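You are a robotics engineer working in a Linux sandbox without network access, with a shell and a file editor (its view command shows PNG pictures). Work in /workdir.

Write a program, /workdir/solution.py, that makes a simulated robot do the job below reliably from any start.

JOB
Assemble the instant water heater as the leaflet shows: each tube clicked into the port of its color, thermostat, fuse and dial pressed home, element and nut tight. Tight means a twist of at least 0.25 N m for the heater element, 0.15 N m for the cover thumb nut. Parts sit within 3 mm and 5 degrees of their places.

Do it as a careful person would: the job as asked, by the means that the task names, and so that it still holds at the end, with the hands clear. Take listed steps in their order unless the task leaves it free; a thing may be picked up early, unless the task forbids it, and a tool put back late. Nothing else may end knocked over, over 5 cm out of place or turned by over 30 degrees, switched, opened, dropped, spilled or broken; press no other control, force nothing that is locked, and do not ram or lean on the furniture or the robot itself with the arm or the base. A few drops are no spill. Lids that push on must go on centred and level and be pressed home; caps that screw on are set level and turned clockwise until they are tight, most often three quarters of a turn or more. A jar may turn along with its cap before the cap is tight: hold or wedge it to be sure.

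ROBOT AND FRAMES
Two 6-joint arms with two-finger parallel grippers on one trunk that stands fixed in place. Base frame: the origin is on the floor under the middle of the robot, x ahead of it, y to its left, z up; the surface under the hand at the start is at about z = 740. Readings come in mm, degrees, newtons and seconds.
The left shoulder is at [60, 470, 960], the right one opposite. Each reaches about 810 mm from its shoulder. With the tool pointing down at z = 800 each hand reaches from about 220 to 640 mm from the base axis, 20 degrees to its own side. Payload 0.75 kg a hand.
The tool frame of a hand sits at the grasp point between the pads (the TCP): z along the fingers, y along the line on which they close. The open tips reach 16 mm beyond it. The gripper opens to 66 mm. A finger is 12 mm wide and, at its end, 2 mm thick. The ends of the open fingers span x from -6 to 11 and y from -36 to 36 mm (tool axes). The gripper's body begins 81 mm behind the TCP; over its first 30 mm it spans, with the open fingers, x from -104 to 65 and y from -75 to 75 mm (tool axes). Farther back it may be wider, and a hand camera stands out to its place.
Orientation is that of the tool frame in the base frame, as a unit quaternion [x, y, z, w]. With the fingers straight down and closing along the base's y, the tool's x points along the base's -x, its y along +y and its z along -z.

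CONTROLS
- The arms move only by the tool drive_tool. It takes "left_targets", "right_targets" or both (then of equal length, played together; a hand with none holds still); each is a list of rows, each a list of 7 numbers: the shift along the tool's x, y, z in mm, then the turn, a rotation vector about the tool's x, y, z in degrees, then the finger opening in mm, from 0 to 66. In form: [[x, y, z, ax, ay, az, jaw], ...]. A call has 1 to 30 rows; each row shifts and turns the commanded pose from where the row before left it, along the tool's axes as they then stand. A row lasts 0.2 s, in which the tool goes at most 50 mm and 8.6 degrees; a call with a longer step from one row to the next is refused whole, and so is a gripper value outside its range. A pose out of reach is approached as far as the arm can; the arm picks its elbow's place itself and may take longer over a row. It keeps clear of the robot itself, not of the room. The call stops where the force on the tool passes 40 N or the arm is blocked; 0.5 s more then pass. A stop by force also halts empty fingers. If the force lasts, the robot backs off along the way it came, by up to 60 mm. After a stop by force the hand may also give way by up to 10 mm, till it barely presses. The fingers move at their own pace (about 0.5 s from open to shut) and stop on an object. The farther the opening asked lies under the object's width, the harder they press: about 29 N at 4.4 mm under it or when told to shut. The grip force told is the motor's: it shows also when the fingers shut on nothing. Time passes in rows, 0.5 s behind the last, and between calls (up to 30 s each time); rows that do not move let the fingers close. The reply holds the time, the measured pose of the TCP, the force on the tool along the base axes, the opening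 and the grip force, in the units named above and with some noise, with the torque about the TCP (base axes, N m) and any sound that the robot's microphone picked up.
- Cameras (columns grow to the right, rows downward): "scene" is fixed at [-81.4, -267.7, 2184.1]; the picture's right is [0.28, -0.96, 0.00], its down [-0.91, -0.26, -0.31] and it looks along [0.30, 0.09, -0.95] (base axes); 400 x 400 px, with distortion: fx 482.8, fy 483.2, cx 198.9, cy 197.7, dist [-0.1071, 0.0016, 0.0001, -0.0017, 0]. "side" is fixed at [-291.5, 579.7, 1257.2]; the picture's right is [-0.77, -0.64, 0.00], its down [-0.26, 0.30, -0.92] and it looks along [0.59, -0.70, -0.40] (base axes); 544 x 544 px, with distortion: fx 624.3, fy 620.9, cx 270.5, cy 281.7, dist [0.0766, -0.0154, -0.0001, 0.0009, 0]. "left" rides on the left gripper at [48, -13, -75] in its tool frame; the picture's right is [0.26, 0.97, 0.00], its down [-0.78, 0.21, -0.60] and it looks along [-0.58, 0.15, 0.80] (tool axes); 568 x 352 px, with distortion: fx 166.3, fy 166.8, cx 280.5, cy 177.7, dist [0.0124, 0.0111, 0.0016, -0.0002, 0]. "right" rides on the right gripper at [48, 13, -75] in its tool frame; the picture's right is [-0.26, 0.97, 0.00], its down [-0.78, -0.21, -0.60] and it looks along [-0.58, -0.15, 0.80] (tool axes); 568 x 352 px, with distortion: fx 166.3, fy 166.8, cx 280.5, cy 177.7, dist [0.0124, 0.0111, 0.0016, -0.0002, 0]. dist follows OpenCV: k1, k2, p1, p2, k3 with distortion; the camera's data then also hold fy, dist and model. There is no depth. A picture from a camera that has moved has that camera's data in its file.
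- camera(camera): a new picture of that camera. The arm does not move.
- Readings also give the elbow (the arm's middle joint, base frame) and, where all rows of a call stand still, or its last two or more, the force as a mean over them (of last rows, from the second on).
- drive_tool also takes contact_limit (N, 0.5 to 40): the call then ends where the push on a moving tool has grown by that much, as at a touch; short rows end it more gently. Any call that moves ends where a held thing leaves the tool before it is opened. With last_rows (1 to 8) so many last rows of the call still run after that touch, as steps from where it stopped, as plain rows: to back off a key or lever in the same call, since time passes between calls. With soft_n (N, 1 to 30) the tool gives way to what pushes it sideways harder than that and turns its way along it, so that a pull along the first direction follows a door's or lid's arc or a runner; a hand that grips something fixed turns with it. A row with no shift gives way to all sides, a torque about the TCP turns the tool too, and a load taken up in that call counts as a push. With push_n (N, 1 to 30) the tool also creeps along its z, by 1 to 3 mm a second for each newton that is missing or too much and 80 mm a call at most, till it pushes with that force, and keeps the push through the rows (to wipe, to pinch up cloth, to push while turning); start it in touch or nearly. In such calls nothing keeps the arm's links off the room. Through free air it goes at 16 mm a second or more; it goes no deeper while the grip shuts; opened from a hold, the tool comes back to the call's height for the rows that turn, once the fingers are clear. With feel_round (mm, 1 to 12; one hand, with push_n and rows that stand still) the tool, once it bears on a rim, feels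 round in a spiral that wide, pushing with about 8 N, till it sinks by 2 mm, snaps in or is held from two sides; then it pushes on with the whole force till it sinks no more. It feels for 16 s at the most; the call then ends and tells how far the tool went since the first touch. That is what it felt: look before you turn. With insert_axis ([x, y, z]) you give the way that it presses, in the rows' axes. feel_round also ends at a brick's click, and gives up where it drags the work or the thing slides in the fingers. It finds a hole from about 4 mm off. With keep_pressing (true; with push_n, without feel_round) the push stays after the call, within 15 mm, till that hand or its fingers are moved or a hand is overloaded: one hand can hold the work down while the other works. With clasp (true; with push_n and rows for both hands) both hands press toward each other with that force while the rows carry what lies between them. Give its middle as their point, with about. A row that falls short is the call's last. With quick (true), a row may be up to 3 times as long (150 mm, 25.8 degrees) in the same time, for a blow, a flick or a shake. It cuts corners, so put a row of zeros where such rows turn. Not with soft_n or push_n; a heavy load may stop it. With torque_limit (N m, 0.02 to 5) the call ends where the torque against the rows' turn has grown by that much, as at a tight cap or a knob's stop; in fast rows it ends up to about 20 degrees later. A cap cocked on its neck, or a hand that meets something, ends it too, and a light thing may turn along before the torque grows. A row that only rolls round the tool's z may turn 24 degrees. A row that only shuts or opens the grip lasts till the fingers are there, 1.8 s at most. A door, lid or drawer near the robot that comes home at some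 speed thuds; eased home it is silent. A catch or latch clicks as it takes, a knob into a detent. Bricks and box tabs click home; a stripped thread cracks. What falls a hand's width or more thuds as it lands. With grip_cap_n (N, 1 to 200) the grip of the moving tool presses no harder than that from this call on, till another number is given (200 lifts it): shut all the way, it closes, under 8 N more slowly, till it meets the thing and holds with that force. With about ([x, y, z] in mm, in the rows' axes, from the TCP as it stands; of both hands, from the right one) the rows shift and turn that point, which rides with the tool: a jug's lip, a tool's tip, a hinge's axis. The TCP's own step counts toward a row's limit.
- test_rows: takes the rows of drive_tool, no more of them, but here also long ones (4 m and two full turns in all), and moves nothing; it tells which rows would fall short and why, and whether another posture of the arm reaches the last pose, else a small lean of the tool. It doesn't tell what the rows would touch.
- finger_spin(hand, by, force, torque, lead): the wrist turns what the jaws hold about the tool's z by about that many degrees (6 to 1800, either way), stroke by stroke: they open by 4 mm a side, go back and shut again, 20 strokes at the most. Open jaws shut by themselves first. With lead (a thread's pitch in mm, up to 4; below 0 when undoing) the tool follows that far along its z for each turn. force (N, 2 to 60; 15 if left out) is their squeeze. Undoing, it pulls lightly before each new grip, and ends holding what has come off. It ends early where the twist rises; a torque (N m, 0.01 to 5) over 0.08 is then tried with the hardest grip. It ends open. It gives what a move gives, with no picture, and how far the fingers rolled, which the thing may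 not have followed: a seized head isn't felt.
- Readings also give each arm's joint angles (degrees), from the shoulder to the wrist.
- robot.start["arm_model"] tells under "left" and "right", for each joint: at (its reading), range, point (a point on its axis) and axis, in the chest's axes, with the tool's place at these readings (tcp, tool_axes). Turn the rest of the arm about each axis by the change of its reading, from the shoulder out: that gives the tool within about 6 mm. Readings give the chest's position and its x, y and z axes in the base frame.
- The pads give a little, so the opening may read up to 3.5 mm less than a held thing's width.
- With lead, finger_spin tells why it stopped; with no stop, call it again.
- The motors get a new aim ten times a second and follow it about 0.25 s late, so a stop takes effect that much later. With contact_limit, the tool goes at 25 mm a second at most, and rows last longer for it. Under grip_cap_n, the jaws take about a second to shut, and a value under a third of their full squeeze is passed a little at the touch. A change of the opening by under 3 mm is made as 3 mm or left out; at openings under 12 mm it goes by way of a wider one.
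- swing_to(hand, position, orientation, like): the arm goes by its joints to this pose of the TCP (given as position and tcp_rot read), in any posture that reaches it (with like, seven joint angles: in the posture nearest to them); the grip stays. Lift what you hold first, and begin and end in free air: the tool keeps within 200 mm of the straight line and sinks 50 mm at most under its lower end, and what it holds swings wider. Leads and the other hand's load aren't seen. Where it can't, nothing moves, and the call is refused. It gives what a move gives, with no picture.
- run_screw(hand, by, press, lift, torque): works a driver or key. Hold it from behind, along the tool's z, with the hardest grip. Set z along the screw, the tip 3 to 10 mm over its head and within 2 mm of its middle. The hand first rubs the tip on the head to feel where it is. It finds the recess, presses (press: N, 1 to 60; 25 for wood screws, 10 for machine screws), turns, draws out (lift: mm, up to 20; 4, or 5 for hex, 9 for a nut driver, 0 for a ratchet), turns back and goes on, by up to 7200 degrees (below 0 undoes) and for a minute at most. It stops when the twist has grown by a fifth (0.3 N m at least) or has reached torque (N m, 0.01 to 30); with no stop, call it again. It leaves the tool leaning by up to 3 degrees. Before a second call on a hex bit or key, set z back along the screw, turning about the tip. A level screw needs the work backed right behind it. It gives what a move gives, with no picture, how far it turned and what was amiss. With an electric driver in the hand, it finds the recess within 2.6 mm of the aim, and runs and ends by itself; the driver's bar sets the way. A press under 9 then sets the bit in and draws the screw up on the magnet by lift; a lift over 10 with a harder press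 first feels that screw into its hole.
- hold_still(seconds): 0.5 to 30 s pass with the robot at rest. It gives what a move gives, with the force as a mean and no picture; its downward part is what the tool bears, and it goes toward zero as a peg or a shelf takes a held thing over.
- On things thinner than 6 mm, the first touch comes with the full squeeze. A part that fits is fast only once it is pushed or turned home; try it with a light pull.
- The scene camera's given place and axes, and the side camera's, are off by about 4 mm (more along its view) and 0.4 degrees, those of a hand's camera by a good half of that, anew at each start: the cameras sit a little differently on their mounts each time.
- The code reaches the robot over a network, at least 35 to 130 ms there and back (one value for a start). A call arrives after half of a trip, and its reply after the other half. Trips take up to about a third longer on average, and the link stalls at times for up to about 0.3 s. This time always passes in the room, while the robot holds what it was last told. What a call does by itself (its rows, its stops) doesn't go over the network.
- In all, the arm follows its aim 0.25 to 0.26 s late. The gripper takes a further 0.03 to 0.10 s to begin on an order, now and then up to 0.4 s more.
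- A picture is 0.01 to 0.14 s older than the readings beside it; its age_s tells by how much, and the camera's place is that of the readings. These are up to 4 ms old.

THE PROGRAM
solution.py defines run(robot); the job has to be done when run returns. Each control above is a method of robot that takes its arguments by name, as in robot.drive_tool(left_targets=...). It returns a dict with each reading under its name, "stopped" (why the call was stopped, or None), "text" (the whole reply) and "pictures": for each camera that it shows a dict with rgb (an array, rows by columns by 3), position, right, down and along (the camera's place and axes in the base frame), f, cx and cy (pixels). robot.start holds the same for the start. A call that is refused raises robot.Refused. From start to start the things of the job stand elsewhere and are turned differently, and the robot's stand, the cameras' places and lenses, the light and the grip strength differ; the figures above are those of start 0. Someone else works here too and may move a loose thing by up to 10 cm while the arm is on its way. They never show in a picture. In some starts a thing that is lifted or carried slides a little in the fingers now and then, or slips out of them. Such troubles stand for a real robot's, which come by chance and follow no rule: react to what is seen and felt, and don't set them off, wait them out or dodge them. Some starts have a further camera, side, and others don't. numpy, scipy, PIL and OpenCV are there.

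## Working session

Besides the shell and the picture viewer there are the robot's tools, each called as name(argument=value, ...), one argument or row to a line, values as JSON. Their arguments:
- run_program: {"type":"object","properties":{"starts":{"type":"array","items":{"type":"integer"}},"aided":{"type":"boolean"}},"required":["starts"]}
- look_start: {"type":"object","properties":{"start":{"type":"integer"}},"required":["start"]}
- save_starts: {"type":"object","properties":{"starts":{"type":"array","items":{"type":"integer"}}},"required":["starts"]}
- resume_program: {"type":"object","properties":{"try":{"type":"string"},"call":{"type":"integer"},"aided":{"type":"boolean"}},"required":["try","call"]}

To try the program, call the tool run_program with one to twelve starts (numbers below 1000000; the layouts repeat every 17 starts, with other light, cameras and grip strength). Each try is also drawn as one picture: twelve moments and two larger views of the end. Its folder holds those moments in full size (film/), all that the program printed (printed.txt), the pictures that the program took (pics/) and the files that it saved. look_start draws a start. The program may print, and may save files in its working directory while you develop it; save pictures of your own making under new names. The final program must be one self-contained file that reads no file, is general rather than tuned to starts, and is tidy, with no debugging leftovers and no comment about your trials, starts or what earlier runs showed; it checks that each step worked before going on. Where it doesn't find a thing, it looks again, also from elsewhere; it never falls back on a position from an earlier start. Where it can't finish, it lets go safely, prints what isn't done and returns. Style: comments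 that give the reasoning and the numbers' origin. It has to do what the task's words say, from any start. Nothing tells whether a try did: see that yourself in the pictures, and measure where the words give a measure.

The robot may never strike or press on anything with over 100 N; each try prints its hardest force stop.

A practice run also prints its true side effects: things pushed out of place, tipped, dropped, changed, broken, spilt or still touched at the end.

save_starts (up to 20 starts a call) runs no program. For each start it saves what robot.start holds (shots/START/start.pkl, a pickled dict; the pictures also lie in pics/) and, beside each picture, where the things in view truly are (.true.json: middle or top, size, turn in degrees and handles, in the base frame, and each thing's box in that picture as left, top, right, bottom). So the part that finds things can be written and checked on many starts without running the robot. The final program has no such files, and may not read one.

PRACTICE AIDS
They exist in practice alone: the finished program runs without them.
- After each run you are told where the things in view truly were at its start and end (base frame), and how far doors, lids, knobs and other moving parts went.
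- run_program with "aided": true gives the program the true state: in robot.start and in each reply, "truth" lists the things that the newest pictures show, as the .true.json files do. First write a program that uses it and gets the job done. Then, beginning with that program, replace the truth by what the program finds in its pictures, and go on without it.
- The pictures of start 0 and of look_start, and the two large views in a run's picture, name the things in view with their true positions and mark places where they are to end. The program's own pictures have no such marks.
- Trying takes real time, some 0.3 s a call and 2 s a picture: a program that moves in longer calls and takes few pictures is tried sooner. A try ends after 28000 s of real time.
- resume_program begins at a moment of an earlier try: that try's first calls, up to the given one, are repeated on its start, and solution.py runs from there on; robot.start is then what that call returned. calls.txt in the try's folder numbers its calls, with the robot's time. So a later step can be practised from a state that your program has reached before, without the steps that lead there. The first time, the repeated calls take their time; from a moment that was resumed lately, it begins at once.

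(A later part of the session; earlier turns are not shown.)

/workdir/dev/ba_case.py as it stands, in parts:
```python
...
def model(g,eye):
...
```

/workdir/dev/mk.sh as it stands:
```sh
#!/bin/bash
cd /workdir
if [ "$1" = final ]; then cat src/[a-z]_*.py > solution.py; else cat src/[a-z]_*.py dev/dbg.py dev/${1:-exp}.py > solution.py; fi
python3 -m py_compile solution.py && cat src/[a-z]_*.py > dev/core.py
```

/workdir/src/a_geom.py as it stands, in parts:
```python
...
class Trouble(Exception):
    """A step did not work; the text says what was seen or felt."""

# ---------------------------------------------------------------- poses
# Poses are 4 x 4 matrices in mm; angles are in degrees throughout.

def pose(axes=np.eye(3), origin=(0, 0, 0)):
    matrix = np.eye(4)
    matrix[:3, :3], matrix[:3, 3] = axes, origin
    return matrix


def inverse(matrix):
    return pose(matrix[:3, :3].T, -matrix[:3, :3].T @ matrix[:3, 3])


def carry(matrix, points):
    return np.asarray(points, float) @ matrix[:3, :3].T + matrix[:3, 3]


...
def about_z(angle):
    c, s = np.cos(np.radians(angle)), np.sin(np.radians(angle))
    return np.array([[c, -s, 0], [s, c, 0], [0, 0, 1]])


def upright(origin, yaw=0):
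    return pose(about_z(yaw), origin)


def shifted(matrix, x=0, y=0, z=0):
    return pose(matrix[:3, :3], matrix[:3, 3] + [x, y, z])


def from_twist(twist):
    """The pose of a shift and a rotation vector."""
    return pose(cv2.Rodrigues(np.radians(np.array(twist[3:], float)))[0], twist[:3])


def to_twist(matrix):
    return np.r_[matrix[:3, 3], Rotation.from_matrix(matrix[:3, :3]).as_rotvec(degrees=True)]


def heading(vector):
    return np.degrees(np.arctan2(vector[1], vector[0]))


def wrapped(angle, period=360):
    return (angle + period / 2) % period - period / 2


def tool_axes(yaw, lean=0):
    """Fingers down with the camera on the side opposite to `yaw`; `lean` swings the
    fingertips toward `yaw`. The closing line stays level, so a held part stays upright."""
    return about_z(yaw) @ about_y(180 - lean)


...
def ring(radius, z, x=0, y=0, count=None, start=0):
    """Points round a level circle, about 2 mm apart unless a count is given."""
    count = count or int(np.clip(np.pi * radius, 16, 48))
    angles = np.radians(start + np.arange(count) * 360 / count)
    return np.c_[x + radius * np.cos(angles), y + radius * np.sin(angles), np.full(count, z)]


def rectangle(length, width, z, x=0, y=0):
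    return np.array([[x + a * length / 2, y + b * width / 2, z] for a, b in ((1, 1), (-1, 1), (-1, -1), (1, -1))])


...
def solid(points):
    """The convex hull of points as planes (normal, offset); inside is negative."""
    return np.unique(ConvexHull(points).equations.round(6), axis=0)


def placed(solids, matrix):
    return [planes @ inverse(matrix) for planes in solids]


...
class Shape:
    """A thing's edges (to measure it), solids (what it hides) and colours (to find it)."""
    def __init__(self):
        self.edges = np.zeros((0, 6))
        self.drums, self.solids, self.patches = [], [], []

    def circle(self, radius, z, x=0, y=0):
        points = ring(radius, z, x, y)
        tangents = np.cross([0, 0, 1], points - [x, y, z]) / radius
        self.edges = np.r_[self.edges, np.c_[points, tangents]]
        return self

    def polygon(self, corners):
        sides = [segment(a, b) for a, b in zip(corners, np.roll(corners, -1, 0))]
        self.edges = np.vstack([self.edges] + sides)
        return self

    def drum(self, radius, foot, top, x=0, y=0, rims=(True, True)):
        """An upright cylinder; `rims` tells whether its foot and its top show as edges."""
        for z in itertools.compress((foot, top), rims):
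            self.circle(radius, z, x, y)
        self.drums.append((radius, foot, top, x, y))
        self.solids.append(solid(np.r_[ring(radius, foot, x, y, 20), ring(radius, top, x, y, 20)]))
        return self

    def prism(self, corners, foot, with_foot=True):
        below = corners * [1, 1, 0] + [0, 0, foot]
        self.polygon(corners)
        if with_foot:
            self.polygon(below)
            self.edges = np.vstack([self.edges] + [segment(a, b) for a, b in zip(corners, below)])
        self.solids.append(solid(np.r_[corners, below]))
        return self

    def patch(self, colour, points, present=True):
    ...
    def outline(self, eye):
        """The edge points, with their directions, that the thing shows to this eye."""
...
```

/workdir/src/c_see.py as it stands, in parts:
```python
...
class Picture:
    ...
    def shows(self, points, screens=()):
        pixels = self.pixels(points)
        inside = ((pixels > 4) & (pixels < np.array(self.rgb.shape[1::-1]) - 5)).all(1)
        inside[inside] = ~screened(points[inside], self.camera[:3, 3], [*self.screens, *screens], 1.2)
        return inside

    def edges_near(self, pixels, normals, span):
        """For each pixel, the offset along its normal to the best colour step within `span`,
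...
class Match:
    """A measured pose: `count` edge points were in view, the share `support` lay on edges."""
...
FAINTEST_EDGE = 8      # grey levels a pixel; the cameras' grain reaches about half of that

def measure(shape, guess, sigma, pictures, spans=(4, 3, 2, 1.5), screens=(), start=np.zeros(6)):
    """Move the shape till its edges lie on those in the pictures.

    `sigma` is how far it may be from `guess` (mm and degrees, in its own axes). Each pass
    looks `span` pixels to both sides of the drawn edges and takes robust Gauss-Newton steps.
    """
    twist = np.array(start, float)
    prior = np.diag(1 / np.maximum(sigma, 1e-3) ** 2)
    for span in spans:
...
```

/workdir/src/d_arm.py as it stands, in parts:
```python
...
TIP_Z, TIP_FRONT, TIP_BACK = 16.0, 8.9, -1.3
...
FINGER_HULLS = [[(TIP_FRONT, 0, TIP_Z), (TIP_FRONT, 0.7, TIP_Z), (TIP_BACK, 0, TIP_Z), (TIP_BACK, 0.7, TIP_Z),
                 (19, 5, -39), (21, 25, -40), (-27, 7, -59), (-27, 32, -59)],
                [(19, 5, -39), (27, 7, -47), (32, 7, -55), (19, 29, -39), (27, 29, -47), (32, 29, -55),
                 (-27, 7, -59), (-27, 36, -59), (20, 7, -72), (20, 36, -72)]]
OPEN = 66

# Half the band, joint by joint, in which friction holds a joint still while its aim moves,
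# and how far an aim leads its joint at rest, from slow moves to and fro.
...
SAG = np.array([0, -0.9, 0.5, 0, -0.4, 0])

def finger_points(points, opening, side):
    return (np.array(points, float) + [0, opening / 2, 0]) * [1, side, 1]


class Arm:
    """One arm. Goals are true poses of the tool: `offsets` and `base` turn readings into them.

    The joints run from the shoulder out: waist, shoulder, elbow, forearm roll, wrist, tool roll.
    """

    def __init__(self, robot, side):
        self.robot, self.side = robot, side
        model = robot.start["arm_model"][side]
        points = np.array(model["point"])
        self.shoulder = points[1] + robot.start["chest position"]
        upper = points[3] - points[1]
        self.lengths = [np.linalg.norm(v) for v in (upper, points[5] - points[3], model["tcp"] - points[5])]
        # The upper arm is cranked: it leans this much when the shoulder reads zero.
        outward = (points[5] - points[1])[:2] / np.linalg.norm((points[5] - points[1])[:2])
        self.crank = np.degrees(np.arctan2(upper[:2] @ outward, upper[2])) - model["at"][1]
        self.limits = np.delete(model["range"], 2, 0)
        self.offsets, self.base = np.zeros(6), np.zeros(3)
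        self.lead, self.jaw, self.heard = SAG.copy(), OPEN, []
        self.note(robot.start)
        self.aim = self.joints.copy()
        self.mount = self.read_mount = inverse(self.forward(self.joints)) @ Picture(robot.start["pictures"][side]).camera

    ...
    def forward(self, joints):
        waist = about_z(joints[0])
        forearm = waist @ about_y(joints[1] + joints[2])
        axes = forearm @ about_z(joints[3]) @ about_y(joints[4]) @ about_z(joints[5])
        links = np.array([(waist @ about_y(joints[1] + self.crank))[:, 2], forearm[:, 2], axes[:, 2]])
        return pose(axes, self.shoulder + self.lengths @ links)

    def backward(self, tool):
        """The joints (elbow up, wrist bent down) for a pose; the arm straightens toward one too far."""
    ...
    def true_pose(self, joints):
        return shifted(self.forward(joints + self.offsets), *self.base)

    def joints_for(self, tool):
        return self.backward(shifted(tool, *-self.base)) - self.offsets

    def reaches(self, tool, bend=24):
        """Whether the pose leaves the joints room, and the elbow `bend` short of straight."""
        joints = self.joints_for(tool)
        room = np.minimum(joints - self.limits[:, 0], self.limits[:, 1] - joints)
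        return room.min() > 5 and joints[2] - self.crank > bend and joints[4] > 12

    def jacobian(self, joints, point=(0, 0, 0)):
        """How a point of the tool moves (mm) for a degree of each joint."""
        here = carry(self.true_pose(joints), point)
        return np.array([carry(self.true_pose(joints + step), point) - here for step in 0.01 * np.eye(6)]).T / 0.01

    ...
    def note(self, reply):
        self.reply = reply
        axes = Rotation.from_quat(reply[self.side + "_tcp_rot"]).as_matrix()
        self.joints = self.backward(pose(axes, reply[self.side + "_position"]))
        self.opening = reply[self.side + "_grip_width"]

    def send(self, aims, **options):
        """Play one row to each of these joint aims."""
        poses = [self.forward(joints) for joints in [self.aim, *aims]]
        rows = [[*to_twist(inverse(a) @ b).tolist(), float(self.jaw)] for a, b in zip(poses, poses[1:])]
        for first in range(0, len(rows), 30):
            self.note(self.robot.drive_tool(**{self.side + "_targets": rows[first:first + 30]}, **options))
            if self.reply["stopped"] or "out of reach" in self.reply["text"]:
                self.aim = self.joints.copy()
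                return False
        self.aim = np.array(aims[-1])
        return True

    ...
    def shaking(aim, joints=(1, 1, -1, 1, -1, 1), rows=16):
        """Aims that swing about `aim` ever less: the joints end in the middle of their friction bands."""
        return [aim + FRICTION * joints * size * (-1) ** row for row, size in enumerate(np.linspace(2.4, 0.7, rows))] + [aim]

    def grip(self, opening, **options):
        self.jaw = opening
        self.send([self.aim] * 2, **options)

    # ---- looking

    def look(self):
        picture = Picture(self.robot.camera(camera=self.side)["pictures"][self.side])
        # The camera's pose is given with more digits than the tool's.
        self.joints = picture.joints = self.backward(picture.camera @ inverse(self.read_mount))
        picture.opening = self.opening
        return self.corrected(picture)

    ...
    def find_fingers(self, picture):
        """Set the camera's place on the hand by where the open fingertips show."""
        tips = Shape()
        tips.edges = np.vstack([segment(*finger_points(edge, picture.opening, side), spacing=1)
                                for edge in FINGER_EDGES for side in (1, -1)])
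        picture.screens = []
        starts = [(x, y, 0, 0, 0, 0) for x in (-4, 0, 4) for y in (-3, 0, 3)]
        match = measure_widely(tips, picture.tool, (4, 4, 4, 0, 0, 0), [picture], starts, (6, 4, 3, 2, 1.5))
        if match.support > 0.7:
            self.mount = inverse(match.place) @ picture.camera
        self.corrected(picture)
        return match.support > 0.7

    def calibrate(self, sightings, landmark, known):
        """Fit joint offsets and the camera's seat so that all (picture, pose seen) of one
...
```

View /workdir/v/a.png

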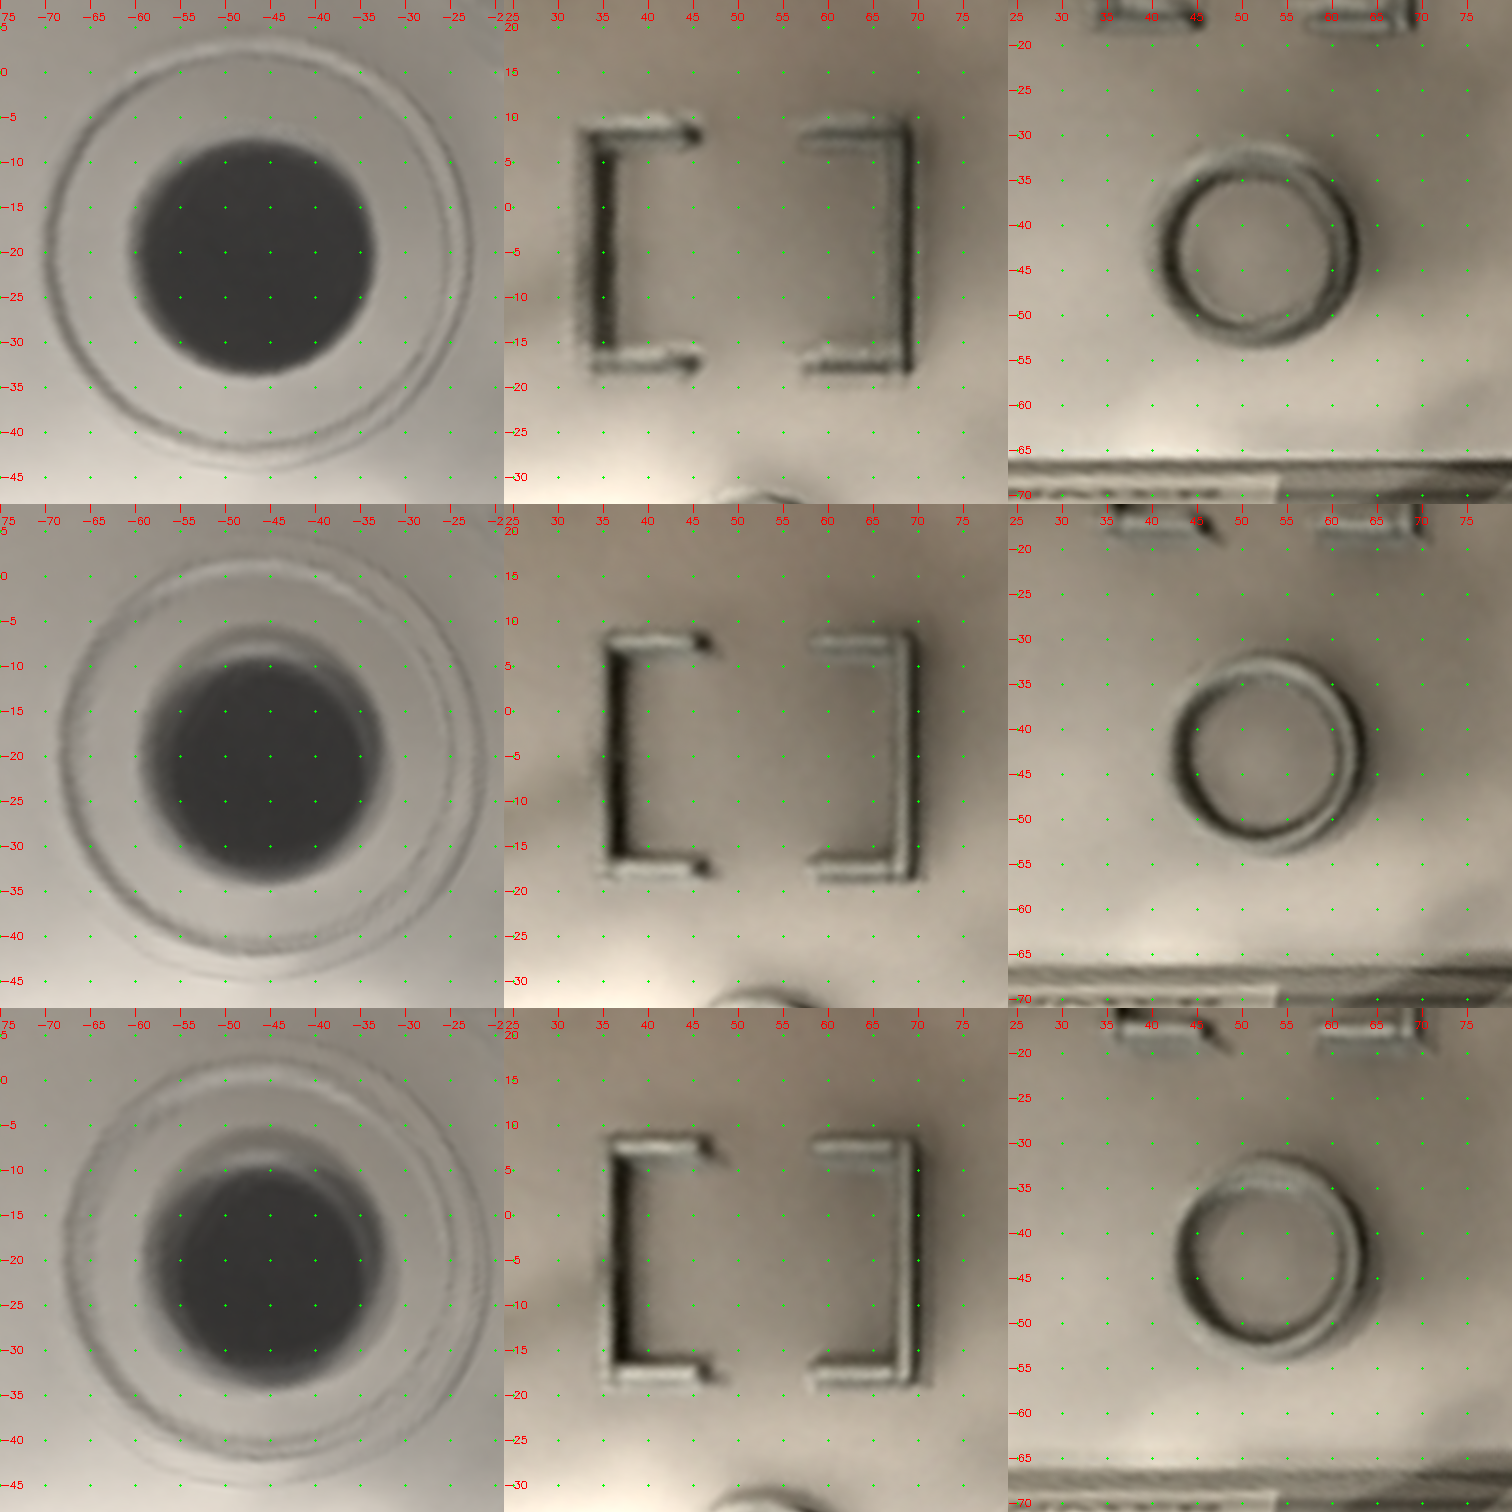

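```bash
cd /workdir && cat > src/b_parts.py <<'EOF'


# ---------------------------------------------------------------- the things
# Sizes are measured in close-up pictures. A part's frame is the middle of its foot, the
# case's frame the middle of its top plate, with the ports along +y.
PORTS = {"blue": (-55, 48), "white": (0, 48), "red": (55, 48)}
HOLE, STUD, BRACKET, FUSE_RING = (-47, -20), (6, -20), (52, -5), (52, -43)
TABLE, TRAY, PLATE = 740, 744, 882
STAND_TOP, STAND_FRONT = 828, 195

CASE = Shape().polygon(rectangle(172, 132, 0)).circle(13.7, 0, *HOLE)
CASE.drum(4, 0, 47, *STUD, rims=(False, False)).circle(3.1, 57.5, *STUD)
for _port in PORTS.values():
    CASE.drum(12, 0, 11.8, *_port).circle(6.4, 11.8, *_port)
CASE_BULK = [box(174, 134, TABLE - PLATE, 0), box(8, 8, 0, 58, *STUD), box(134, 24, 0, 12, 0, 48)]


class Kind:
    """A sort of part.

    width: between the pads; grip: the fingertips' height over its foot; draw: how far it is
    lifted straight out of its holder; turns: the ways the pads may lie on it (None: any);
    symmetry: the turn after which it fits its seat again (None: any).
    """

    def __init__(self, shape, width, grip, draw=6, turns=None, symmetry=None):
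        self.shape, self.width, self.grip, self.draw = shape, width, grip, draw
        self.turns, self.symmetry = turns, symmetry


GASKET = Kind(Shape().drum(21, 0, 8).circle(14.4, 8), width=42, grip=3)
ELEMENT = Kind(Shape().prism(ring(22, 83, count=8), 70).circle(11.9, 86),
               width=40.6, grip=73.5, draw=80, turns=np.arange(22.5, 360, 45))
THERMOSTAT = Kind(Shape().prism(rectangle(29.8, 21.7, 20), 0).drum(4.1, 20, 36).drum(3, 36, 45, rims=(False, True)),
                  width=22, grip=7, turns=(0, 180), symmetry=180)
FUSE = Kind(Shape().drum(7.4, 0, 16, rims=(False, True)).circle(7.9, 0), width=15, grip=7)
COLLET = Kind(Shape().drum(9.9, 6, 14).circle(4.2, 14), width=20, grip=8.2, draw=12)
COVER = Kind(Shape().prism(rectangle(162, 86, 35, -6), 0).drum(15, 35, 49).circle(4.8, 49)
             .circle(5.3, 35, 46, 15).polygon(rectangle(52.5, 36, 35, -52.3)),
             width=30, grip=38.5, turns=np.arange(0, 360, 15), symmetry=360)
NUT = Kind(Shape().drum(12, 0, 12).circle(3.3, 12), width=24, grip=4)
DIAL = Kind(Shape().drum(14.9, 0, 13, rims=(True, False)).circle(14.1, 14).circle(10.9, 14).circle(8, 14), width=30, grip=4)
TUBE = Kind(Shape().drum(7, 70, 100).circle(3.85, 100).drum(4.05, 0, 70, rims=(True, False)), width=14, grip=76, draw=40)


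class Part:
    """One part. Its seat lies at `spot` on the case, its foot `home` above the plate when it is
    in; it first meets the seat `entry` higher. `place` is where it was last seen."""

    def __init__(self, name, kind, spot, home, entry, colour=None):
        self.name, self.kind, self.colour = name, kind, colour
        self.seat, self.entry = upright((*spot, home)), entry
        self.place, self.fitted = None, False


def all_parts():
    """The parts in the leaflet's order."""
    return [Part("gasket", GASKET, HOLE, 0, 1),
            Part("element", ELEMENT, HOLE, -62, 70),
            Part("thermostat", THERMOSTAT, BRACKET, 0, 3),
            Part("fuse", FUSE, FUSE_RING, 0, 3),
            *[Part(f"collet for the {colour} port", COLLET, spot, 6, 6) for colour, spot in PORTS.items()],
            Part("cover", COVER, STUD, 0, 24),
            Part("thumb nut", NUT, STUD, 49, 8.5),
            Part("dial", DIAL, BRACKET, 36, 9),
            *[Part(f"{colour} tube", TUBE, spot, 0, 20, colour) for colour, spot in PORTS.items()]]
EOF
python3 - <<'EOF'
s=open('/workdir/src/a_geom.py').read()
s=s.replace('''def placed(solids, matrix):''','''def box(length, width, foot, top, x=0, y=0):
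    return solid(np.r_[rectangle(length, width, foot, x, y), rectangle(length, width, top, x, y)])


def clearance(points, solids):
    """The least distance of the points from the solids (never too large)."""
    return min((points @ planes[:, :3].T + planes[:, 3]).max(1).min() for planes in solids)


def placed(solids, matrix):''')
s=s.replace('''        self.drums, self.solids, self.patches = [], [], []
''','''        self.drums, self.solids, self.patches = [], [], []
        self.corners = np.zeros((0, 3))
''')
s=s.replace('''        self.solids.append(solid(np.r_[ring(radius, foot, x, y, 20), ring(radius, top, x, y, 20)]))
        return self
''','''        return self.hull(np.r_[ring(radius, foot, x, y, 20), ring(radius, top, x, y, 20)])
''')
s=s.replace('''        self.solids.append(solid(np.r_[corners, below]))
        return self
''','''        return self.hull(np.r_[corners, below])

    def hull(self, corners):
        self.solids.append(solid(corners))
        self.corners = np.r_[self.corners, corners]
        return self
''')
open('/workdir/src/a_geom.py','w').write(s)

s=open('/workdir/src/c_see.py').read()
a=s.index('def measure(');
s=s[:a]+'''def measure(shape, guess, sigma, pictures, spans=(4, 3, 2, 1.5), screens=(), start=np.zeros(6), pivot=np.eye(4)):
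    """Move the shape till its edges lie on those in the pictures.

    `sigma` is how far it may be from `guess` (mm and degrees, in the frame `pivot` on it). Each
    pass looks `span` pixels to both sides of the drawn edges and takes robust Gauss-Newton steps.
    """
    twist, before, after = np.array(start, float), guess @ pivot, inverse(pivot)
    prior = np.diag(1 / np.maximum(sigma, 1e-3) ** 2)
    for span in spans:
        place, found, count = before @ from_twist(twist) @ after, [], 0
        for picture in pictures:
            edges = shape.outline(carry(inverse(place), picture.camera[:3, 3]))
            edges = edges[picture.shows(carry(place, edges[:, :3]), screens)]
            if len(edges):
                pixels = picture.pixels(carry(place, edges[:, :3]))
                along = picture.pixels(carry(place, edges[:, :3] + 0.1 * edges[:, 3:])) - pixels
                normals = along[:, ::-1] * [-1, 1] / (np.linalg.norm(along, axis=1)[:, None] + 1e-9)
                offset, strength = picture.edges_near(pixels, normals, span)
                keep = strength > FAINTEST_EDGE
                found.append((picture, edges[keep, :3], (pixels + offset[:, None] * normals)[keep], normals[keep]))
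                count += len(edges)
        if count < 12:
            return Match(guess, 0, count, np.array(sigma, float))

        def misses(trial):
            moved = before @ from_twist(trial) @ after
            return np.concatenate([((picture.pixels(carry(moved, points)) - seen) * normals).sum(1)
                                   for picture, points, seen, normals in found])

        miss = misses(twist)
        slopes = np.array([misses(twist + step) - miss for step in 0.01 * np.eye(6)]).T / 0.01
        for _ in range(4):
            # Neighbouring points err alike, so each counts as good to 0.7 px only.
            weight = 1 / (1 + (4 * miss / span) ** 2) / 0.7 ** 2
            information = slopes.T @ (weight[:, None] * slopes) + prior
            step = np.linalg.solve(information, slopes.T @ (weight * miss) + prior @ twist)
            twist, miss = twist - step, miss - slopes @ step
    spread = np.sqrt(np.diag(np.linalg.inv(information)))
    return Match(before @ from_twist(twist) @ after, np.sum(np.abs(miss) < 0.7) / count, count, spread)


def measure_widely(shape, guess, sigma, pictures, starts, **options):
    """The best supported of several measurements that begin at different twists."""
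    matches = [measure(shape, guess, sigma, pictures, start=start, **options) for start in starts]
    return max(matches, key=lambda match: match.support * np.sqrt(match.count))


def grid(reach, step):
    """Starting twists on a level grid, the middle first."""
    marks = sorted(np.arange(-reach, reach + 0.1, step), key=abs)
    return [(x, y, 0, 0, 0, 0) for x in marks for y in marks]
'''
open('/workdir/src/c_see.py','w').write(s)

s=open('/workdir/src/d_arm.py').read()
a=s.index('# Half the band');b=s.index('def finger_points')
s=s[:a]+'''PINCH = np.array([2.5, 0, TIP_Z])      # where a part's axis crosses the fingertips: well within their width

# Newton metres a degree of each joint's spring, from the force readings while pressing.
STIFFNESS = np.array([1.15, 4.2, 4.0, 0.8, 0.7, 0.39])
SHOULDER, WRIST = np.array([0, 1, 0, 0, 0, 0]), np.array([0, 0, 0, 1, 1, 1])


'''+s[b:]
s=s.replace('''class Arm:''','''def hand_points(opening):
    """Points on the fingers, the camera and the gripper's body, at most 10 mm apart."""
    fingers = np.vstack([finger_points(hull, opening, side) for hull in FINGER_HULLS for side in (1, -1)])
    between = [a + share * (b - a) for half in np.split(fingers[:16], 2) for a, b in ((half[0], half[5]), (half[2], half[7]))
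               for share in np.arange(0.15, 1, 0.15)]
    body = [(x, y, z) for x in np.linspace(-104, 65, 18) for y in np.linspace(-75, 75, 16) for z in (-81, -111)]
    camera = [(x, y, -66) for x in (36, 46, 56, 65) for y in np.linspace(-30, 30, 7)]
    return np.vstack([fingers, between, body, camera])


class Arm:''')
s=s.replace("self.lead, self.jaw, self.heard = SAG.copy(), OPEN, []","self.lead, self.jaw, self.heard = np.zeros(6), OPEN, \"\"")
s=s.replace('''def reaches(self, tool, bend=24):''','''def reaches(self, tool, bend=16):''').replace("joints[4] > 12","joints[4] > 10")
a=s.index('    def send(');b=s.index('    # ---- looking')
s=s[:a]+'''    def slack(self, joints):
        """How far an aim leads its joint at rest, and half the band in which friction holds the
        joint still. Both are from moves to and fro; the shoulder's grow with the weight it bears."""
        tool = self.forward(joints)
        reach = np.hypot(*(carry(tool, (0, 0, -self.lengths[2])) - self.shoulder)[:2])
        return (self.lead - SHOULDER * 0.004 * (reach - 240),
                np.array([0.33, max(0.3, 0.0021 * (reach - 110)), 0.42, 0.16, 0.16, 0.25]))

    def send(self, aims, **options):
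        """Play one row to each of these joint aims."""
        poses = [self.forward(joints) for joints in [self.aim, *aims]]
        rows = [[*to_twist(inverse(a) @ b).tolist(), float(self.jaw)] for a, b in zip(poses, poses[1:])]
        for first in range(0, len(rows), 30):
            self.note(self.robot.drive_tool(**{self.side + "_targets": rows[first:first + 30]}, **options))
            if self.reply["stopped"] or "out of reach" in self.reply["text"]:
                self.aim = self.joints.copy()
                raise Stopped(self.reply["stopped"] or "a pose was out of reach")
        self.aim = np.array(aims[-1])

    def take_over(self):
        """Rows count from the commanded pose, so set that to one that is known."""
        tool = shifted(self.forward(self.joints), z=5)
        self.note(self.robot.swing_to(hand=self.side, position=tool[:3, 3].tolist(),
                                      orientation=Rotation.from_matrix(tool[:3, :3]).as_quat().tolist(),
                                      like=self.reply[self.side + "_joint angles"]))
        self.aim = self.backward(tool)

    def follow(self, path, pace, then=()):
        """Run along closely spaced joint angles at up to `pace` mm a row, easing in and out.

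        Each aim leads its joint by the friction band, so that all joints start together.
        """
        path = np.array(path)
        steps = np.array([to_twist(inverse(self.forward(a)) @ self.forward(b)) for a, b in zip(path, path[1:])])
        # A row may turn 8.6 degrees; the eased profile peaks at 1.5 times its mean.
        rows = np.r_[0, np.cumsum(np.maximum(np.linalg.norm(steps[:, :3], axis=1) / pace,
                                             np.linalg.norm(steps[:, 3:], axis=1) / 6.5) + 1e-6)]
        shares = np.linspace(0, 1, int(1.5 * rows[-1]) + 4)
        timed = np.array([np.interp(rows[-1] * shares ** 2 * (3 - 2 * shares), rows, column) for column in path.T]).T
        going = np.clip(np.diff(timed, axis=0) / np.diff(shares ** 2 * (3 - 2 * shares))[:, None] / 0.4, -1, 1)
        aims = [joints + lead + way * band for joints, way in zip(timed[1:], going) for lead, band in [self.slack(joints)]]
        self.send(aims + list(then))

    def line(self, start, goal):
        """Joint angles that take the TCP straight from the joints `start` to the pose `goal`."""
        begin = self.true_pose(start)
        turn = Rotation.from_matrix(begin[:3, :3].T @ goal[:3, :3]).as_rotvec()
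        return [self.joints_for(pose(begin[:3, :3] @ cv2.Rodrigues(share * turn)[0], begin[:3, 3] + share * (goal - begin)[:3, 3]))
                for share in np.linspace(0, 1, 12)]

    def slide(self, z, pace=8):
        """Straight up or down."""
        self.follow(self.line(self.joints, shifted(self.tool, z=z)), pace)

    def raised(self, joints, height):
        """The joints with the shoulder alone turned so that the tool stands that much higher."""
        return joints + SHOULDER * height / self.jacobian(joints)[2, 1]

    def over(self, joints, points, level):
        """The joints with the shoulder raised, if need be, till the tool's points clear `level`."""
        for _ in range(3):
            joints = self.raised(joints, max(0, level - carry(self.true_pose(joints), points)[:, 2].min()))
        return joints

    def travel(self, goal, points, level, settle=False):
        """Up by the shoulder till the tool's points clear `level`, across, and down to the joints `goal`."""
        start, end = self.over(self.joints, points, level), self.over(goal, points, level)
        across = [self.over(joints, points, level) for joints in np.linspace(start, end, 16)]
        for leg in (np.linspace(self.joints, start, 4), across):
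            if np.abs(leg[0] - leg[-1]).max() > 0.5:
                self.follow(leg, 35)
        if settle:
            self.settle(goal)
        elif np.abs(end - goal).max() > 0.5:
            self.follow(np.linspace(self.joints, goal, 4), 25)

    def shake(self, goal, chosen, rows):
        """Aims that swing ever less about `goal`, which leaves the chosen joints in the middle of
        their friction bands. Shoulder and elbow swing against each other to keep the tool's height."""
        lead, band = self.slack(goal)
        middle = np.where(chosen, goal, self.joints) + lead
        swing = chosen * band * [1, 1, -1.4, 1.3, -1.3, 1]
        return [middle + swing * size * (-1) ** row for row, size in enumerate(np.linspace(2.4, 0.7, rows))] + [middle]

    def settle(self, goal):
        """Go to nearby joint angles and shake the friction out; this also tells the springs' sag."""
        self.follow(np.linspace(self.joints, goal, 4), 25, then=self.shake(goal, np.ones(6), 16))
        self.lead = self.lead + goal - self.joints

    def nudge(self, goal):
        """The same with the wrist's light joints alone, which hardly moves the tool up or down."""
        self.send(self.shake(goal, WRIST, 8))
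        self.lead = self.lead + 0.7 * WRIST * (goal - self.joints)

    def dip(self, shoulder, pace=3):
        """Turn the shoulder alone to this angle; friction keeps the other joints where they are."""
        lead, band = self.slack(self.joints)
        way = shoulder - self.joints[1]
        shares = np.linspace(0, 1, int(abs(way * self.jacobian(self.joints)[2, 1]) / pace) + 4)[1:]
        start = np.where(SHOULDER, self.joints + lead + np.sign(way) * band, self.aim)
        self.send([start + SHOULDER * way * share * (2 - share) for share in shares])

    def pushing(self, joints, force, point):
        """The aim with which the springs press a point of the tool straight down with `force`."""
        lead, band = self.slack(joints)
        torques = -force * np.degrees(self.jacobian(joints, point)[2]) / 1000
        return joints + lead + torques / STIFFNESS + band * np.clip(torques / STIFFNESS / band, -1, 1)

    def ease(self, aim, rows=6):
        self.send(np.linspace(self.aim, aim, rows + 1)[1:])

    def relax(self):
        """Take all load off the springs."""
        self.ease(self.joints + self.slack(self.joints)[0], 4)

    def grip(self, opening, **options):
        self.jaw = min(opening, OPEN)
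        self.send([self.aim] * 2, **options)

'''+s[b:]
s=s.replace("[picture], starts, (6, 4, 3, 2, 1.5))","[picture], starts, spans=(6, 4, 3, 2, 1.5))")
s=s.replace("        self.opening = reply[self.side + \"_grip_width\"]\n","        self.opening = reply[self.side + \"_grip_width\"]\n        self.heard += reply[\"text\"]\n")
open('/workdir/src/d_arm.py','w').write(s)
s=open('/workdir/src/a_geom.py').read()
s=s.replace('''

# ---------------------------------------------------------------- poses''','''

class Stopped(Trouble):
    """The robot ended a move early."""


# ---------------------------------------------------------------- poses''')
open('/workdir/src/a_geom.py','w').write(s)
EOF
cat > src/f_hands.py <<'EOF'


# ---------------------------------------------------------------- handling parts

ON_TABLE = (8, 8, 3, 0, 0, 8)              # how far a standing part may be from where it was seen
IN_HAND = (1.5, 0.5, 1.5, 1, 2.5, 1.5)     # ... and a held one: it slides along the pads and swivels between them
FINGER_ROOM = 18                           # the fingers open this much wider than a part to take it
HOVER = 16                                 # shaking the joints swings the tool by up to 9 mm in height


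def holding(kind, origin, yaw, lean):
    """The tool's pose when it grips a part that stands at `origin`. A leaning fingertip's front
    corner dips, so the grip is that much higher."""
    axes = tool_axes(yaw, lean)
    height = kind.grip + (TIP_FRONT - PINCH[0]) * np.sin(np.radians(lean)) * 0.7
    return pose(axes, origin + [0, 0, height] - axes @ PINCH)


def yaw_of(tool):
    """The yaw that tool_axes would be given for this pose."""
    return heading(tool[:3, 1]) - 90


class Handler:
    """Takes parts up and sets them down; knows where the case and the parts stand."""

    def __init__(self, robot):
        self.robot = robot
        self.left, self.right = Arm(robot, "left"), Arm(robot, "right")
        self.parts, self.case = all_parts(), None
        self.part = self.hold = None       # the held part, and its pose in the tool's frame

    def named(self, name):
        return next(part for part in self.parts if part.name == name)

    def solids(self, but=None):
        return [planes for part in self.parts if part is not but and part.place is not None and part is not self.part
                for planes in placed(part.kind.shape.solids, part.place)]

    def obstacles(self, but=None):
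        stand = box(600, 1400, 0, STAND_TOP, STAND_FRONT - 300)
        return [stand, *placed(CASE_BULK, self.case), *self.solids(but)]

    # ---- planning

    def cost(self, arm, part, origin, yaw, lean, stroke, obstacles):
        """How awkward it is to hold the part there and move it `stroke` straight up."""
        tool = holding(part.kind, origin, yaw, lean)
        if not (arm.reaches(tool) and arm.reaches(shifted(tool, z=stroke))):
            return np.inf
        joints = arm.joints_for(tool)
        room = clearance(carry(tool, hand_points(part.kind.width + FINGER_ROOM)[8:]), obstacles)
        return 3 * max(0, 12 - room) + abs(joints[5]) / 45 + abs(joints[3]) / 8 + max(0, 22 - joints[4])

    def plan(self, arm, part, target, entry):
        """Choose (cost, lean, yaw at the pick, yaw at the target); the least lean that does it wins."""
        kind, obstacles = part.kind, self.obstacles(part)
        anyway = np.arange(-165, 166, 15)
        facing = heading(part.place[:3, 0])
        picks = heading(part.place[:3, 3] - arm.shoulder) + anyway if kind.turns is None else facing + np.array(kind.turns)
        best = (np.inf,)
        for lean in range(0, 40, 3):
            if lean / 2 >= best[0]:
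                break

            def put(yaw):
                return self.cost(arm, part, target[:3, 3], yaw, lean, entry, obstacles), yaw

            free = None if kind.symmetry else min(map(put, heading(target[:3, 3] - arm.shoulder) + anyway))
            for yaw in picks:
                there = free or min(put(yaw - facing + heading(target[:3, 0]) + turn) for turn in range(0, 360, kind.symmetry))
                if there[0] < np.inf:
                    here = self.cost(arm, part, part.place[:3, 3], yaw, lean, kind.draw, obstacles)
                    best = min(best, (lean / 2 + here + there[0], lean, yaw, there[1]))
        return best

    # ---- getting there

    def travel(self, arm, joints, settle=False):
        """Go high enough for the hand and what it holds to pass over everything."""
        points = hand_points(OPEN)[:36]
        if self.part:
            points = np.r_[points, carry(self.hold, np.r_[self.part.kind.shape.corners, [[0, 0, 0]]])]
        tops = [carry(part.place, part.kind.shape.corners)[:, 2].max() for part in self.parts
                if part.place is not None and part is not self.part]
        arm.travel(joints, points, max(PLATE + 58, *tops) + 20, settle)

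    def park(self, arm):
        side = np.sign(arm.shoulder[1])
        self.travel(arm, arm.joints_for(pose(tool_axes(-15 * side), arm.shoulder + [290, -80 * side, 40])))

    def off_line(self, arm, goal, point):
        """If the shoulder alone took a point of the tool to its height at `goal`: the joints
        there, and how far off it would be in x, y and yaw."""
        joints, wanted = arm.joints, carry(goal, point)
        for _ in range(2):
            rate = arm.jacobian(joints, point)[2, 1]
            joints = joints + SHOULDER * (wanted - carry(arm.true_pose(joints), point))[2] / rate
        tool = arm.true_pose(joints)
        return joints, np.r_[(wanted - carry(tool, point))[:2], wrapped(yaw_of(goal) - yaw_of(tool))]

    def line_up(self, arm, goal, point, within):
        """Bend the wrist till the point lies on the shoulder's arc through its goal."""
        for _ in range(5):
            joints, miss = self.off_line(arm, goal, point)
            if np.hypot(*miss[:2]) < within and abs(miss[2]) < 0.6:
                break
            turning = [wrapped(yaw_of(arm.true_pose(joints + step)) - yaw_of(arm.true_pose(joints))) for step in np.eye(6)[3:]]
            step = np.linalg.solve(np.vstack([arm.jacobian(joints, point)[:2, 3:], turning]), miss)
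            arm.nudge(arm.joints + np.r_[0, 0, 0, np.clip(step, -3, 3)])

    def hover(self, arm, goal, point):
        """Come to rest above the goal, so that the shoulder alone can go the rest of the way."""
        for _ in range(3):
            height = (carry(arm.tool, point) - carry(goal, point))[2]
            miss = self.off_line(arm, goal, point)[1]
            if np.hypot(*miss[:2]) < 2.5 and abs(miss[2]) < 3 and HOVER - 9 < height < HOVER + 12:
                break
            arm.settle(arm.raised(arm.joints_for(goal), HOVER))

    def lower(self, arm, goal, point, gap, within):
        """Let the shoulder bring the point to `gap` above its goal, give or take `within`."""
        for _ in range(5):
            height = (carry(arm.tool, point) - carry(goal, point))[2]
            if abs(height - gap) < within:
                return
            shoulder = arm.raised(self.off_line(arm, goal, point)[0], gap)[1]
            if height < gap + 2:
                arm.dip(arm.raised(arm.joints, 5)[1])
            arm.dip(shoulder)
            arm.lead = arm.lead + 0.5 * SHOULDER * (shoulder - arm.joints)

    # ---- looking

    def see_standing(self, arm, part, reach):
        """Measure a part that stands in view, near where it was seen."""
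        picture = arm.look()
        match = measure_widely(part.kind.shape, part.place, ON_TABLE, [picture], grid(reach, 4), screens=self.solids(part))
        if match.support < 0.55:
            raise Trouble(f"the {part.name} is not where it was seen")
        part.place = match.place

    def see_held(self, arm, picture):
        """Measure how the part lies in the fingers."""
        pivot = inverse(self.hold) @ pose(origin=PINCH)
        match = measure(self.part.kind.shape, picture.tool @ self.hold, IN_HAND, [picture], spans=(3, 2, 1.5), pivot=pivot)
        if match.support > 0.5:
            self.hold = inverse(picture.tool) @ match.place
        return match.support > 0.5

    def see_case(self, picture):
        """Measure the case anew: near the hand the picture is truer than the arm's model."""
        held = placed(self.part.kind.shape.solids, picture.tool @ self.hold) if self.part else []
        match = measure(CASE, self.case, (1.5, 1.5, 1, 0.3, 0.3, 0.5), [picture], screens=held + self.solids())
        if match.support < 0.55:
            raise Trouble("the case is not where it was seen")
        self.move_case(match.place)

    def move_case(self, place):
        for part in self.parts:
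            if part.fitted:
                part.place = place @ inverse(self.case) @ part.place
        self.case = place

    # ---- taking and leaving

    def pick(self, arm, part, yaw, lean):
        kind = part.kind
        turn = yaw - heading(part.place[:3, 0])

        def grasp():
            return holding(kind, part.place[:3, 3], yaw if kind.turns is None else heading(part.place[:3, 0]) + turn, lean)

        # The fingers come down beside the part only once it has been seen from just above.
        arm.jaw = min(OPEN, kind.width + FINGER_ROOM)
        top = kind.shape.corners[:, 2].max() - kind.grip
        self.travel(arm, arm.raised(arm.joints_for(grasp()), top + 22))
        self.see_standing(arm, part, 8)
        self.hover(arm, shifted(grasp(), z=max(0, top - 12)), PINCH)
        self.see_standing(arm, part, 0)
        self.line_up(arm, grasp(), PINCH, 0.7)
        self.lower(arm, grasp(), PINCH, 0, 1.1)
        self.line_up(arm, grasp(), PINCH, 0.7)
        arm.grip(0)
        if not kind.width - 4.5 < arm.opening < kind.width + 1.5:
            raise Trouble(f"the fingers shut to {arm.opening:.0f} mm on the {part.name}")
        self.part, self.hold = part, inverse(arm.tool) @ part.place
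        self.hold[1, 3] -= carry(self.hold, (0, 0, kind.grip))[1]
        arm.slide(kind.draw + 4)

    def held_goal(self, origin, yaw):
        """The tool's pose that stands the held part upright at `origin`, with the tool at that yaw."""
        tool = inverse(self.hold)
        return upright(origin, yaw - yaw_of(tool)) @ tool

    def foot(self, arm):
        return (arm.tool @ self.hold)[:3, 3]

    def let_go(self, arm):
        part = self.part
        arm.relax()
        part.place = arm.tool @ self.hold
        self.part = None
        arm.grip(part.kind.width + 10)
        arm.slide(part.kind.shape.corners[:, 2].max() - part.kind.grip + 6)
EOF
cat > dev/dbg.py <<'EOF'


import pickle, time, traceback
np.set_printoptions(suppress=True, linewidth=200, precision=2)
LOG = []
def truth(reply, name):
    return [t for t in reply.get("truth", []) if t["name"] == name]
def tpose(t, z=None):
    return upright([t["centre"][0], t["centre"][1], t["foot_top_z"][0] if z is None else z], t["yaw"])
def keep(tag, pic, **k):
    pic.rgb8 = pic.rgb.astype("uint8"); d = dict(pic.__dict__); del d["rgb"]
    LOG.append((tag, d, k))
def dump():
    pickle.dump(LOG, open("log.pkl", "wb"))
def state(tag,arm,**k):
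    r=arm.reply;s=arm.side
    LOG.append((tag,None,dict(k,side=s,aim=arm.aim.copy(),q=arm.joints.copy(),lead=arm.lead.copy(),F=np.array(r.get(s+'_mean force',r[s+'_force'])),M=np.array(r[s+'_wrist_torque']),tool=arm.tool,open=arm.opening,text=extra(r),t=r['t'],stopped=r['stopped'])))
def extra(r):
    return ' | '.join(l for l in r['text'].split('\n') if not l.startswith(('t:','left_','right_','chest','left joints','right joints','stops so')))[:300]
def _wrap(cls,name):
    f=getattr(cls,name)
    def g(self,*a,**k):
        q0=self.joints.copy()
        try: return f(self,*a,**k)
        finally: state(name,self,q0=q0,goal=a[0] if name in('settle','nudge','dip') else (a[0][-1] if name=='follow' else None))
    setattr(cls,name,g)
for _n in('follow','settle','nudge','dip','ease','grip'): _wrap(Arm,_n)
_note=Arm.note
def note(self,reply):
    _note(self,reply)
    if extra(reply) and reply['t']>0: print('   !',round(reply['t']),extra(reply))
Arm.note=note
def survey(arm, case, views, known):
    S=[]
    for k,(yaw,lean,out,side,z) in enumerate(views):
        head=heading(case[:3,3]-arm.shoulder)
        p=case[:3,3]+about_z(head)@[out,side,z]
        goal=pose(tool_axes(head+yaw,lean),p)
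        while not arm.reaches(goal,24): goal=shifted(goal,*(about_z(head)@[-5,0,0]))
        arm.travel(arm.joints_for(goal),np.array([PINCH]),960)
        pic=arm.look()
        if k==0: arm.find_fingers(pic)
        if k==0: m=measure_widely(CASE,case,(20,20,10,5,5,8),[pic],grid(24,12),spans=(10,8,6,4,3,2,1.5))
        else: m=measure_widely(CASE,case,(10,10,5,3,3,3),[pic],grid(6,6),spans=(6,4,3,2,1.5))
        if m.support>.5:
            S.append((pic,m.place))
            case=arm.calibrate(S,case,known)
    print('offsets',arm.offsets,arm.base,to_twist(inverse(arm.read_mount)@arm.mount),case[:3,3],'%.1f'%heading(case[:3,0]))
    return case
RV=[(0,0,10,0,130),(70,0,0,20,110),(-70,0,0,-20,110),(0,30,40,0,110),(0,0,-100,0,100)]
LV=[(0,20,0,0,140),(0,35,20,0,120),(50,15,-20,20,120),(-50,15,-20,-20,120),(0,0,-150,0,100)]
def run(robot):
    try: main(robot)
    except Exception:
        print(traceback.format_exc()[-700:])
    dump()
EOF
cat > dev/exp.py <<'EOF'
TN={'gasket':'heater gasket','fuse':'thermal fuse','thermostat':'thermostat','element':'heater element','thumb nut':'cover thumb nut','dial':'thermostat dial','white tube':'white vent tube','blue tube':'blue inlet tube','red tube':'red outlet tube','cover':'wiring cover'}
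def tilt(P): return Rotation.from_matrix(P[:3,:3]@about_z(-heading(P[:3,0]))).as_rotvec(degrees=True)[:2]
def setup(robot,left=True):
    H=Handler(robot);L,R=H.left,H.right
    L.take_over();R.take_over()
    T=dict(truth=robot.start['truth']);case0=H.case=tpose(truth(T,'instant heater case')[0],882)
    L.travel(L.joints_for(pose(tool_axes(-15),(350,390,1000))),np.array([PINCH]),980)
    T['truth']=robot.camera(camera='scene')['truth']+T['truth']
    H.case=survey(R,H.case,RV,False)
    R.travel(R.joints_for(pose(tool_axes(15),(350,-390,1000))),np.array([PINCH]),980)
    if left: survey(L,H.case,LV,True)
    T['truth']=robot.camera(camera='scene')['truth']+T['truth']
    W=H.case@inverse(case0);W[2,3]=0
    cs=truth(T,'port collet')[:3]
    for p in H.parts:
        t=truth(T,TN[p.name])[0] if p.name in TN else cs.pop()
        p.place=W@tpose(t)
        if p.name=='cover': p.place=p.place@upright((6,0,0))
    H.park(L)
    return H
def rel(H,arm,part):
    P=inverse(H.case)@arm.tool@H.hold;return P[:3,3]-part.seat[:3,3],tilt(P)
def snap(H,arm,tag):
    pic=arm.look();ok=H.see_held(arm,pic) if H.part else None
    try: H.see_case(pic)
    except Trouble: print('nocase')
    keep(tag,pic,case=H.case,name=H.part.name if H.part else None,place=pic.tool@H.hold if H.part else None);return ok
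def approach(H,arm,part,yaw):
    goal=lambda:H.held_goal(carry(H.case@part.seat,(0,0,part.entry-.5)),yaw)
    point=lambda:H.hold[:3,3]
    H.travel(arm,arm.raised(arm.joints_for(goal()),HOVER),True)
    print(' held',snap(H,arm,'hover'),to_twist(H.hold),rel(H,arm,part))
    H.hover(arm,goal(),point())
    H.line_up(arm,goal(),point(),.5);H.lower(arm,goal(),point(),4,1.8)
    snap(H,arm,'near');print(' near',H.off_line(arm,goal(),point())[1],rel(H,arm,part))
    H.line_up(arm,goal(),point(),.25);print(' lined',H.off_line(arm,goal(),point())[1])
    arm.dip(arm.raised(H.off_line(arm,goal(),point())[0],-5)[1]);print(' dipped',rel(H,arm,part))
def press(H,arm,part,forces):
    for f in forces:
        d=rel(H,arm,part)[0][2]
        q=arm.joints_for(shifted(arm.tool,z=-np.clip(d,0,6)))
        arm.ease(arm.pushing(q,f,H.hold[:3,3]));print(' push',f,rel(H,arm,part),arm.reply[arm.side+'_force'])
    snap(H,arm,'home');print(' seen',rel(H,arm,part))
def main(robot):
    H=setup(robot,False);R=H.right
    for nm in('collet for the blue port','collet for the white port','collet for the red port','white tube','red tube'):
      try:
        part=H.named(nm);c,lean,y0,y1=H.plan(R,part,H.case@part.seat,part.entry);print(nm,round(c,1),lean,round(y0),round(y1))
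        H.pick(R,part,y0,lean);approach(H,R,part,y1);press(H,R,part,(3,8,14,20,26) if 'collet' in nm else (2,2,4,4,8,8,14,20,26))
        H.let_go(R);part.fitted=True;snap(H,R,'after')
      except Trouble as e:
        print('TROUBLE',e);H.part=None;R.grip(50);R.slide(30)
    H.park(R)
EOF
dev/mk.sh
```

```text
(no output)
```

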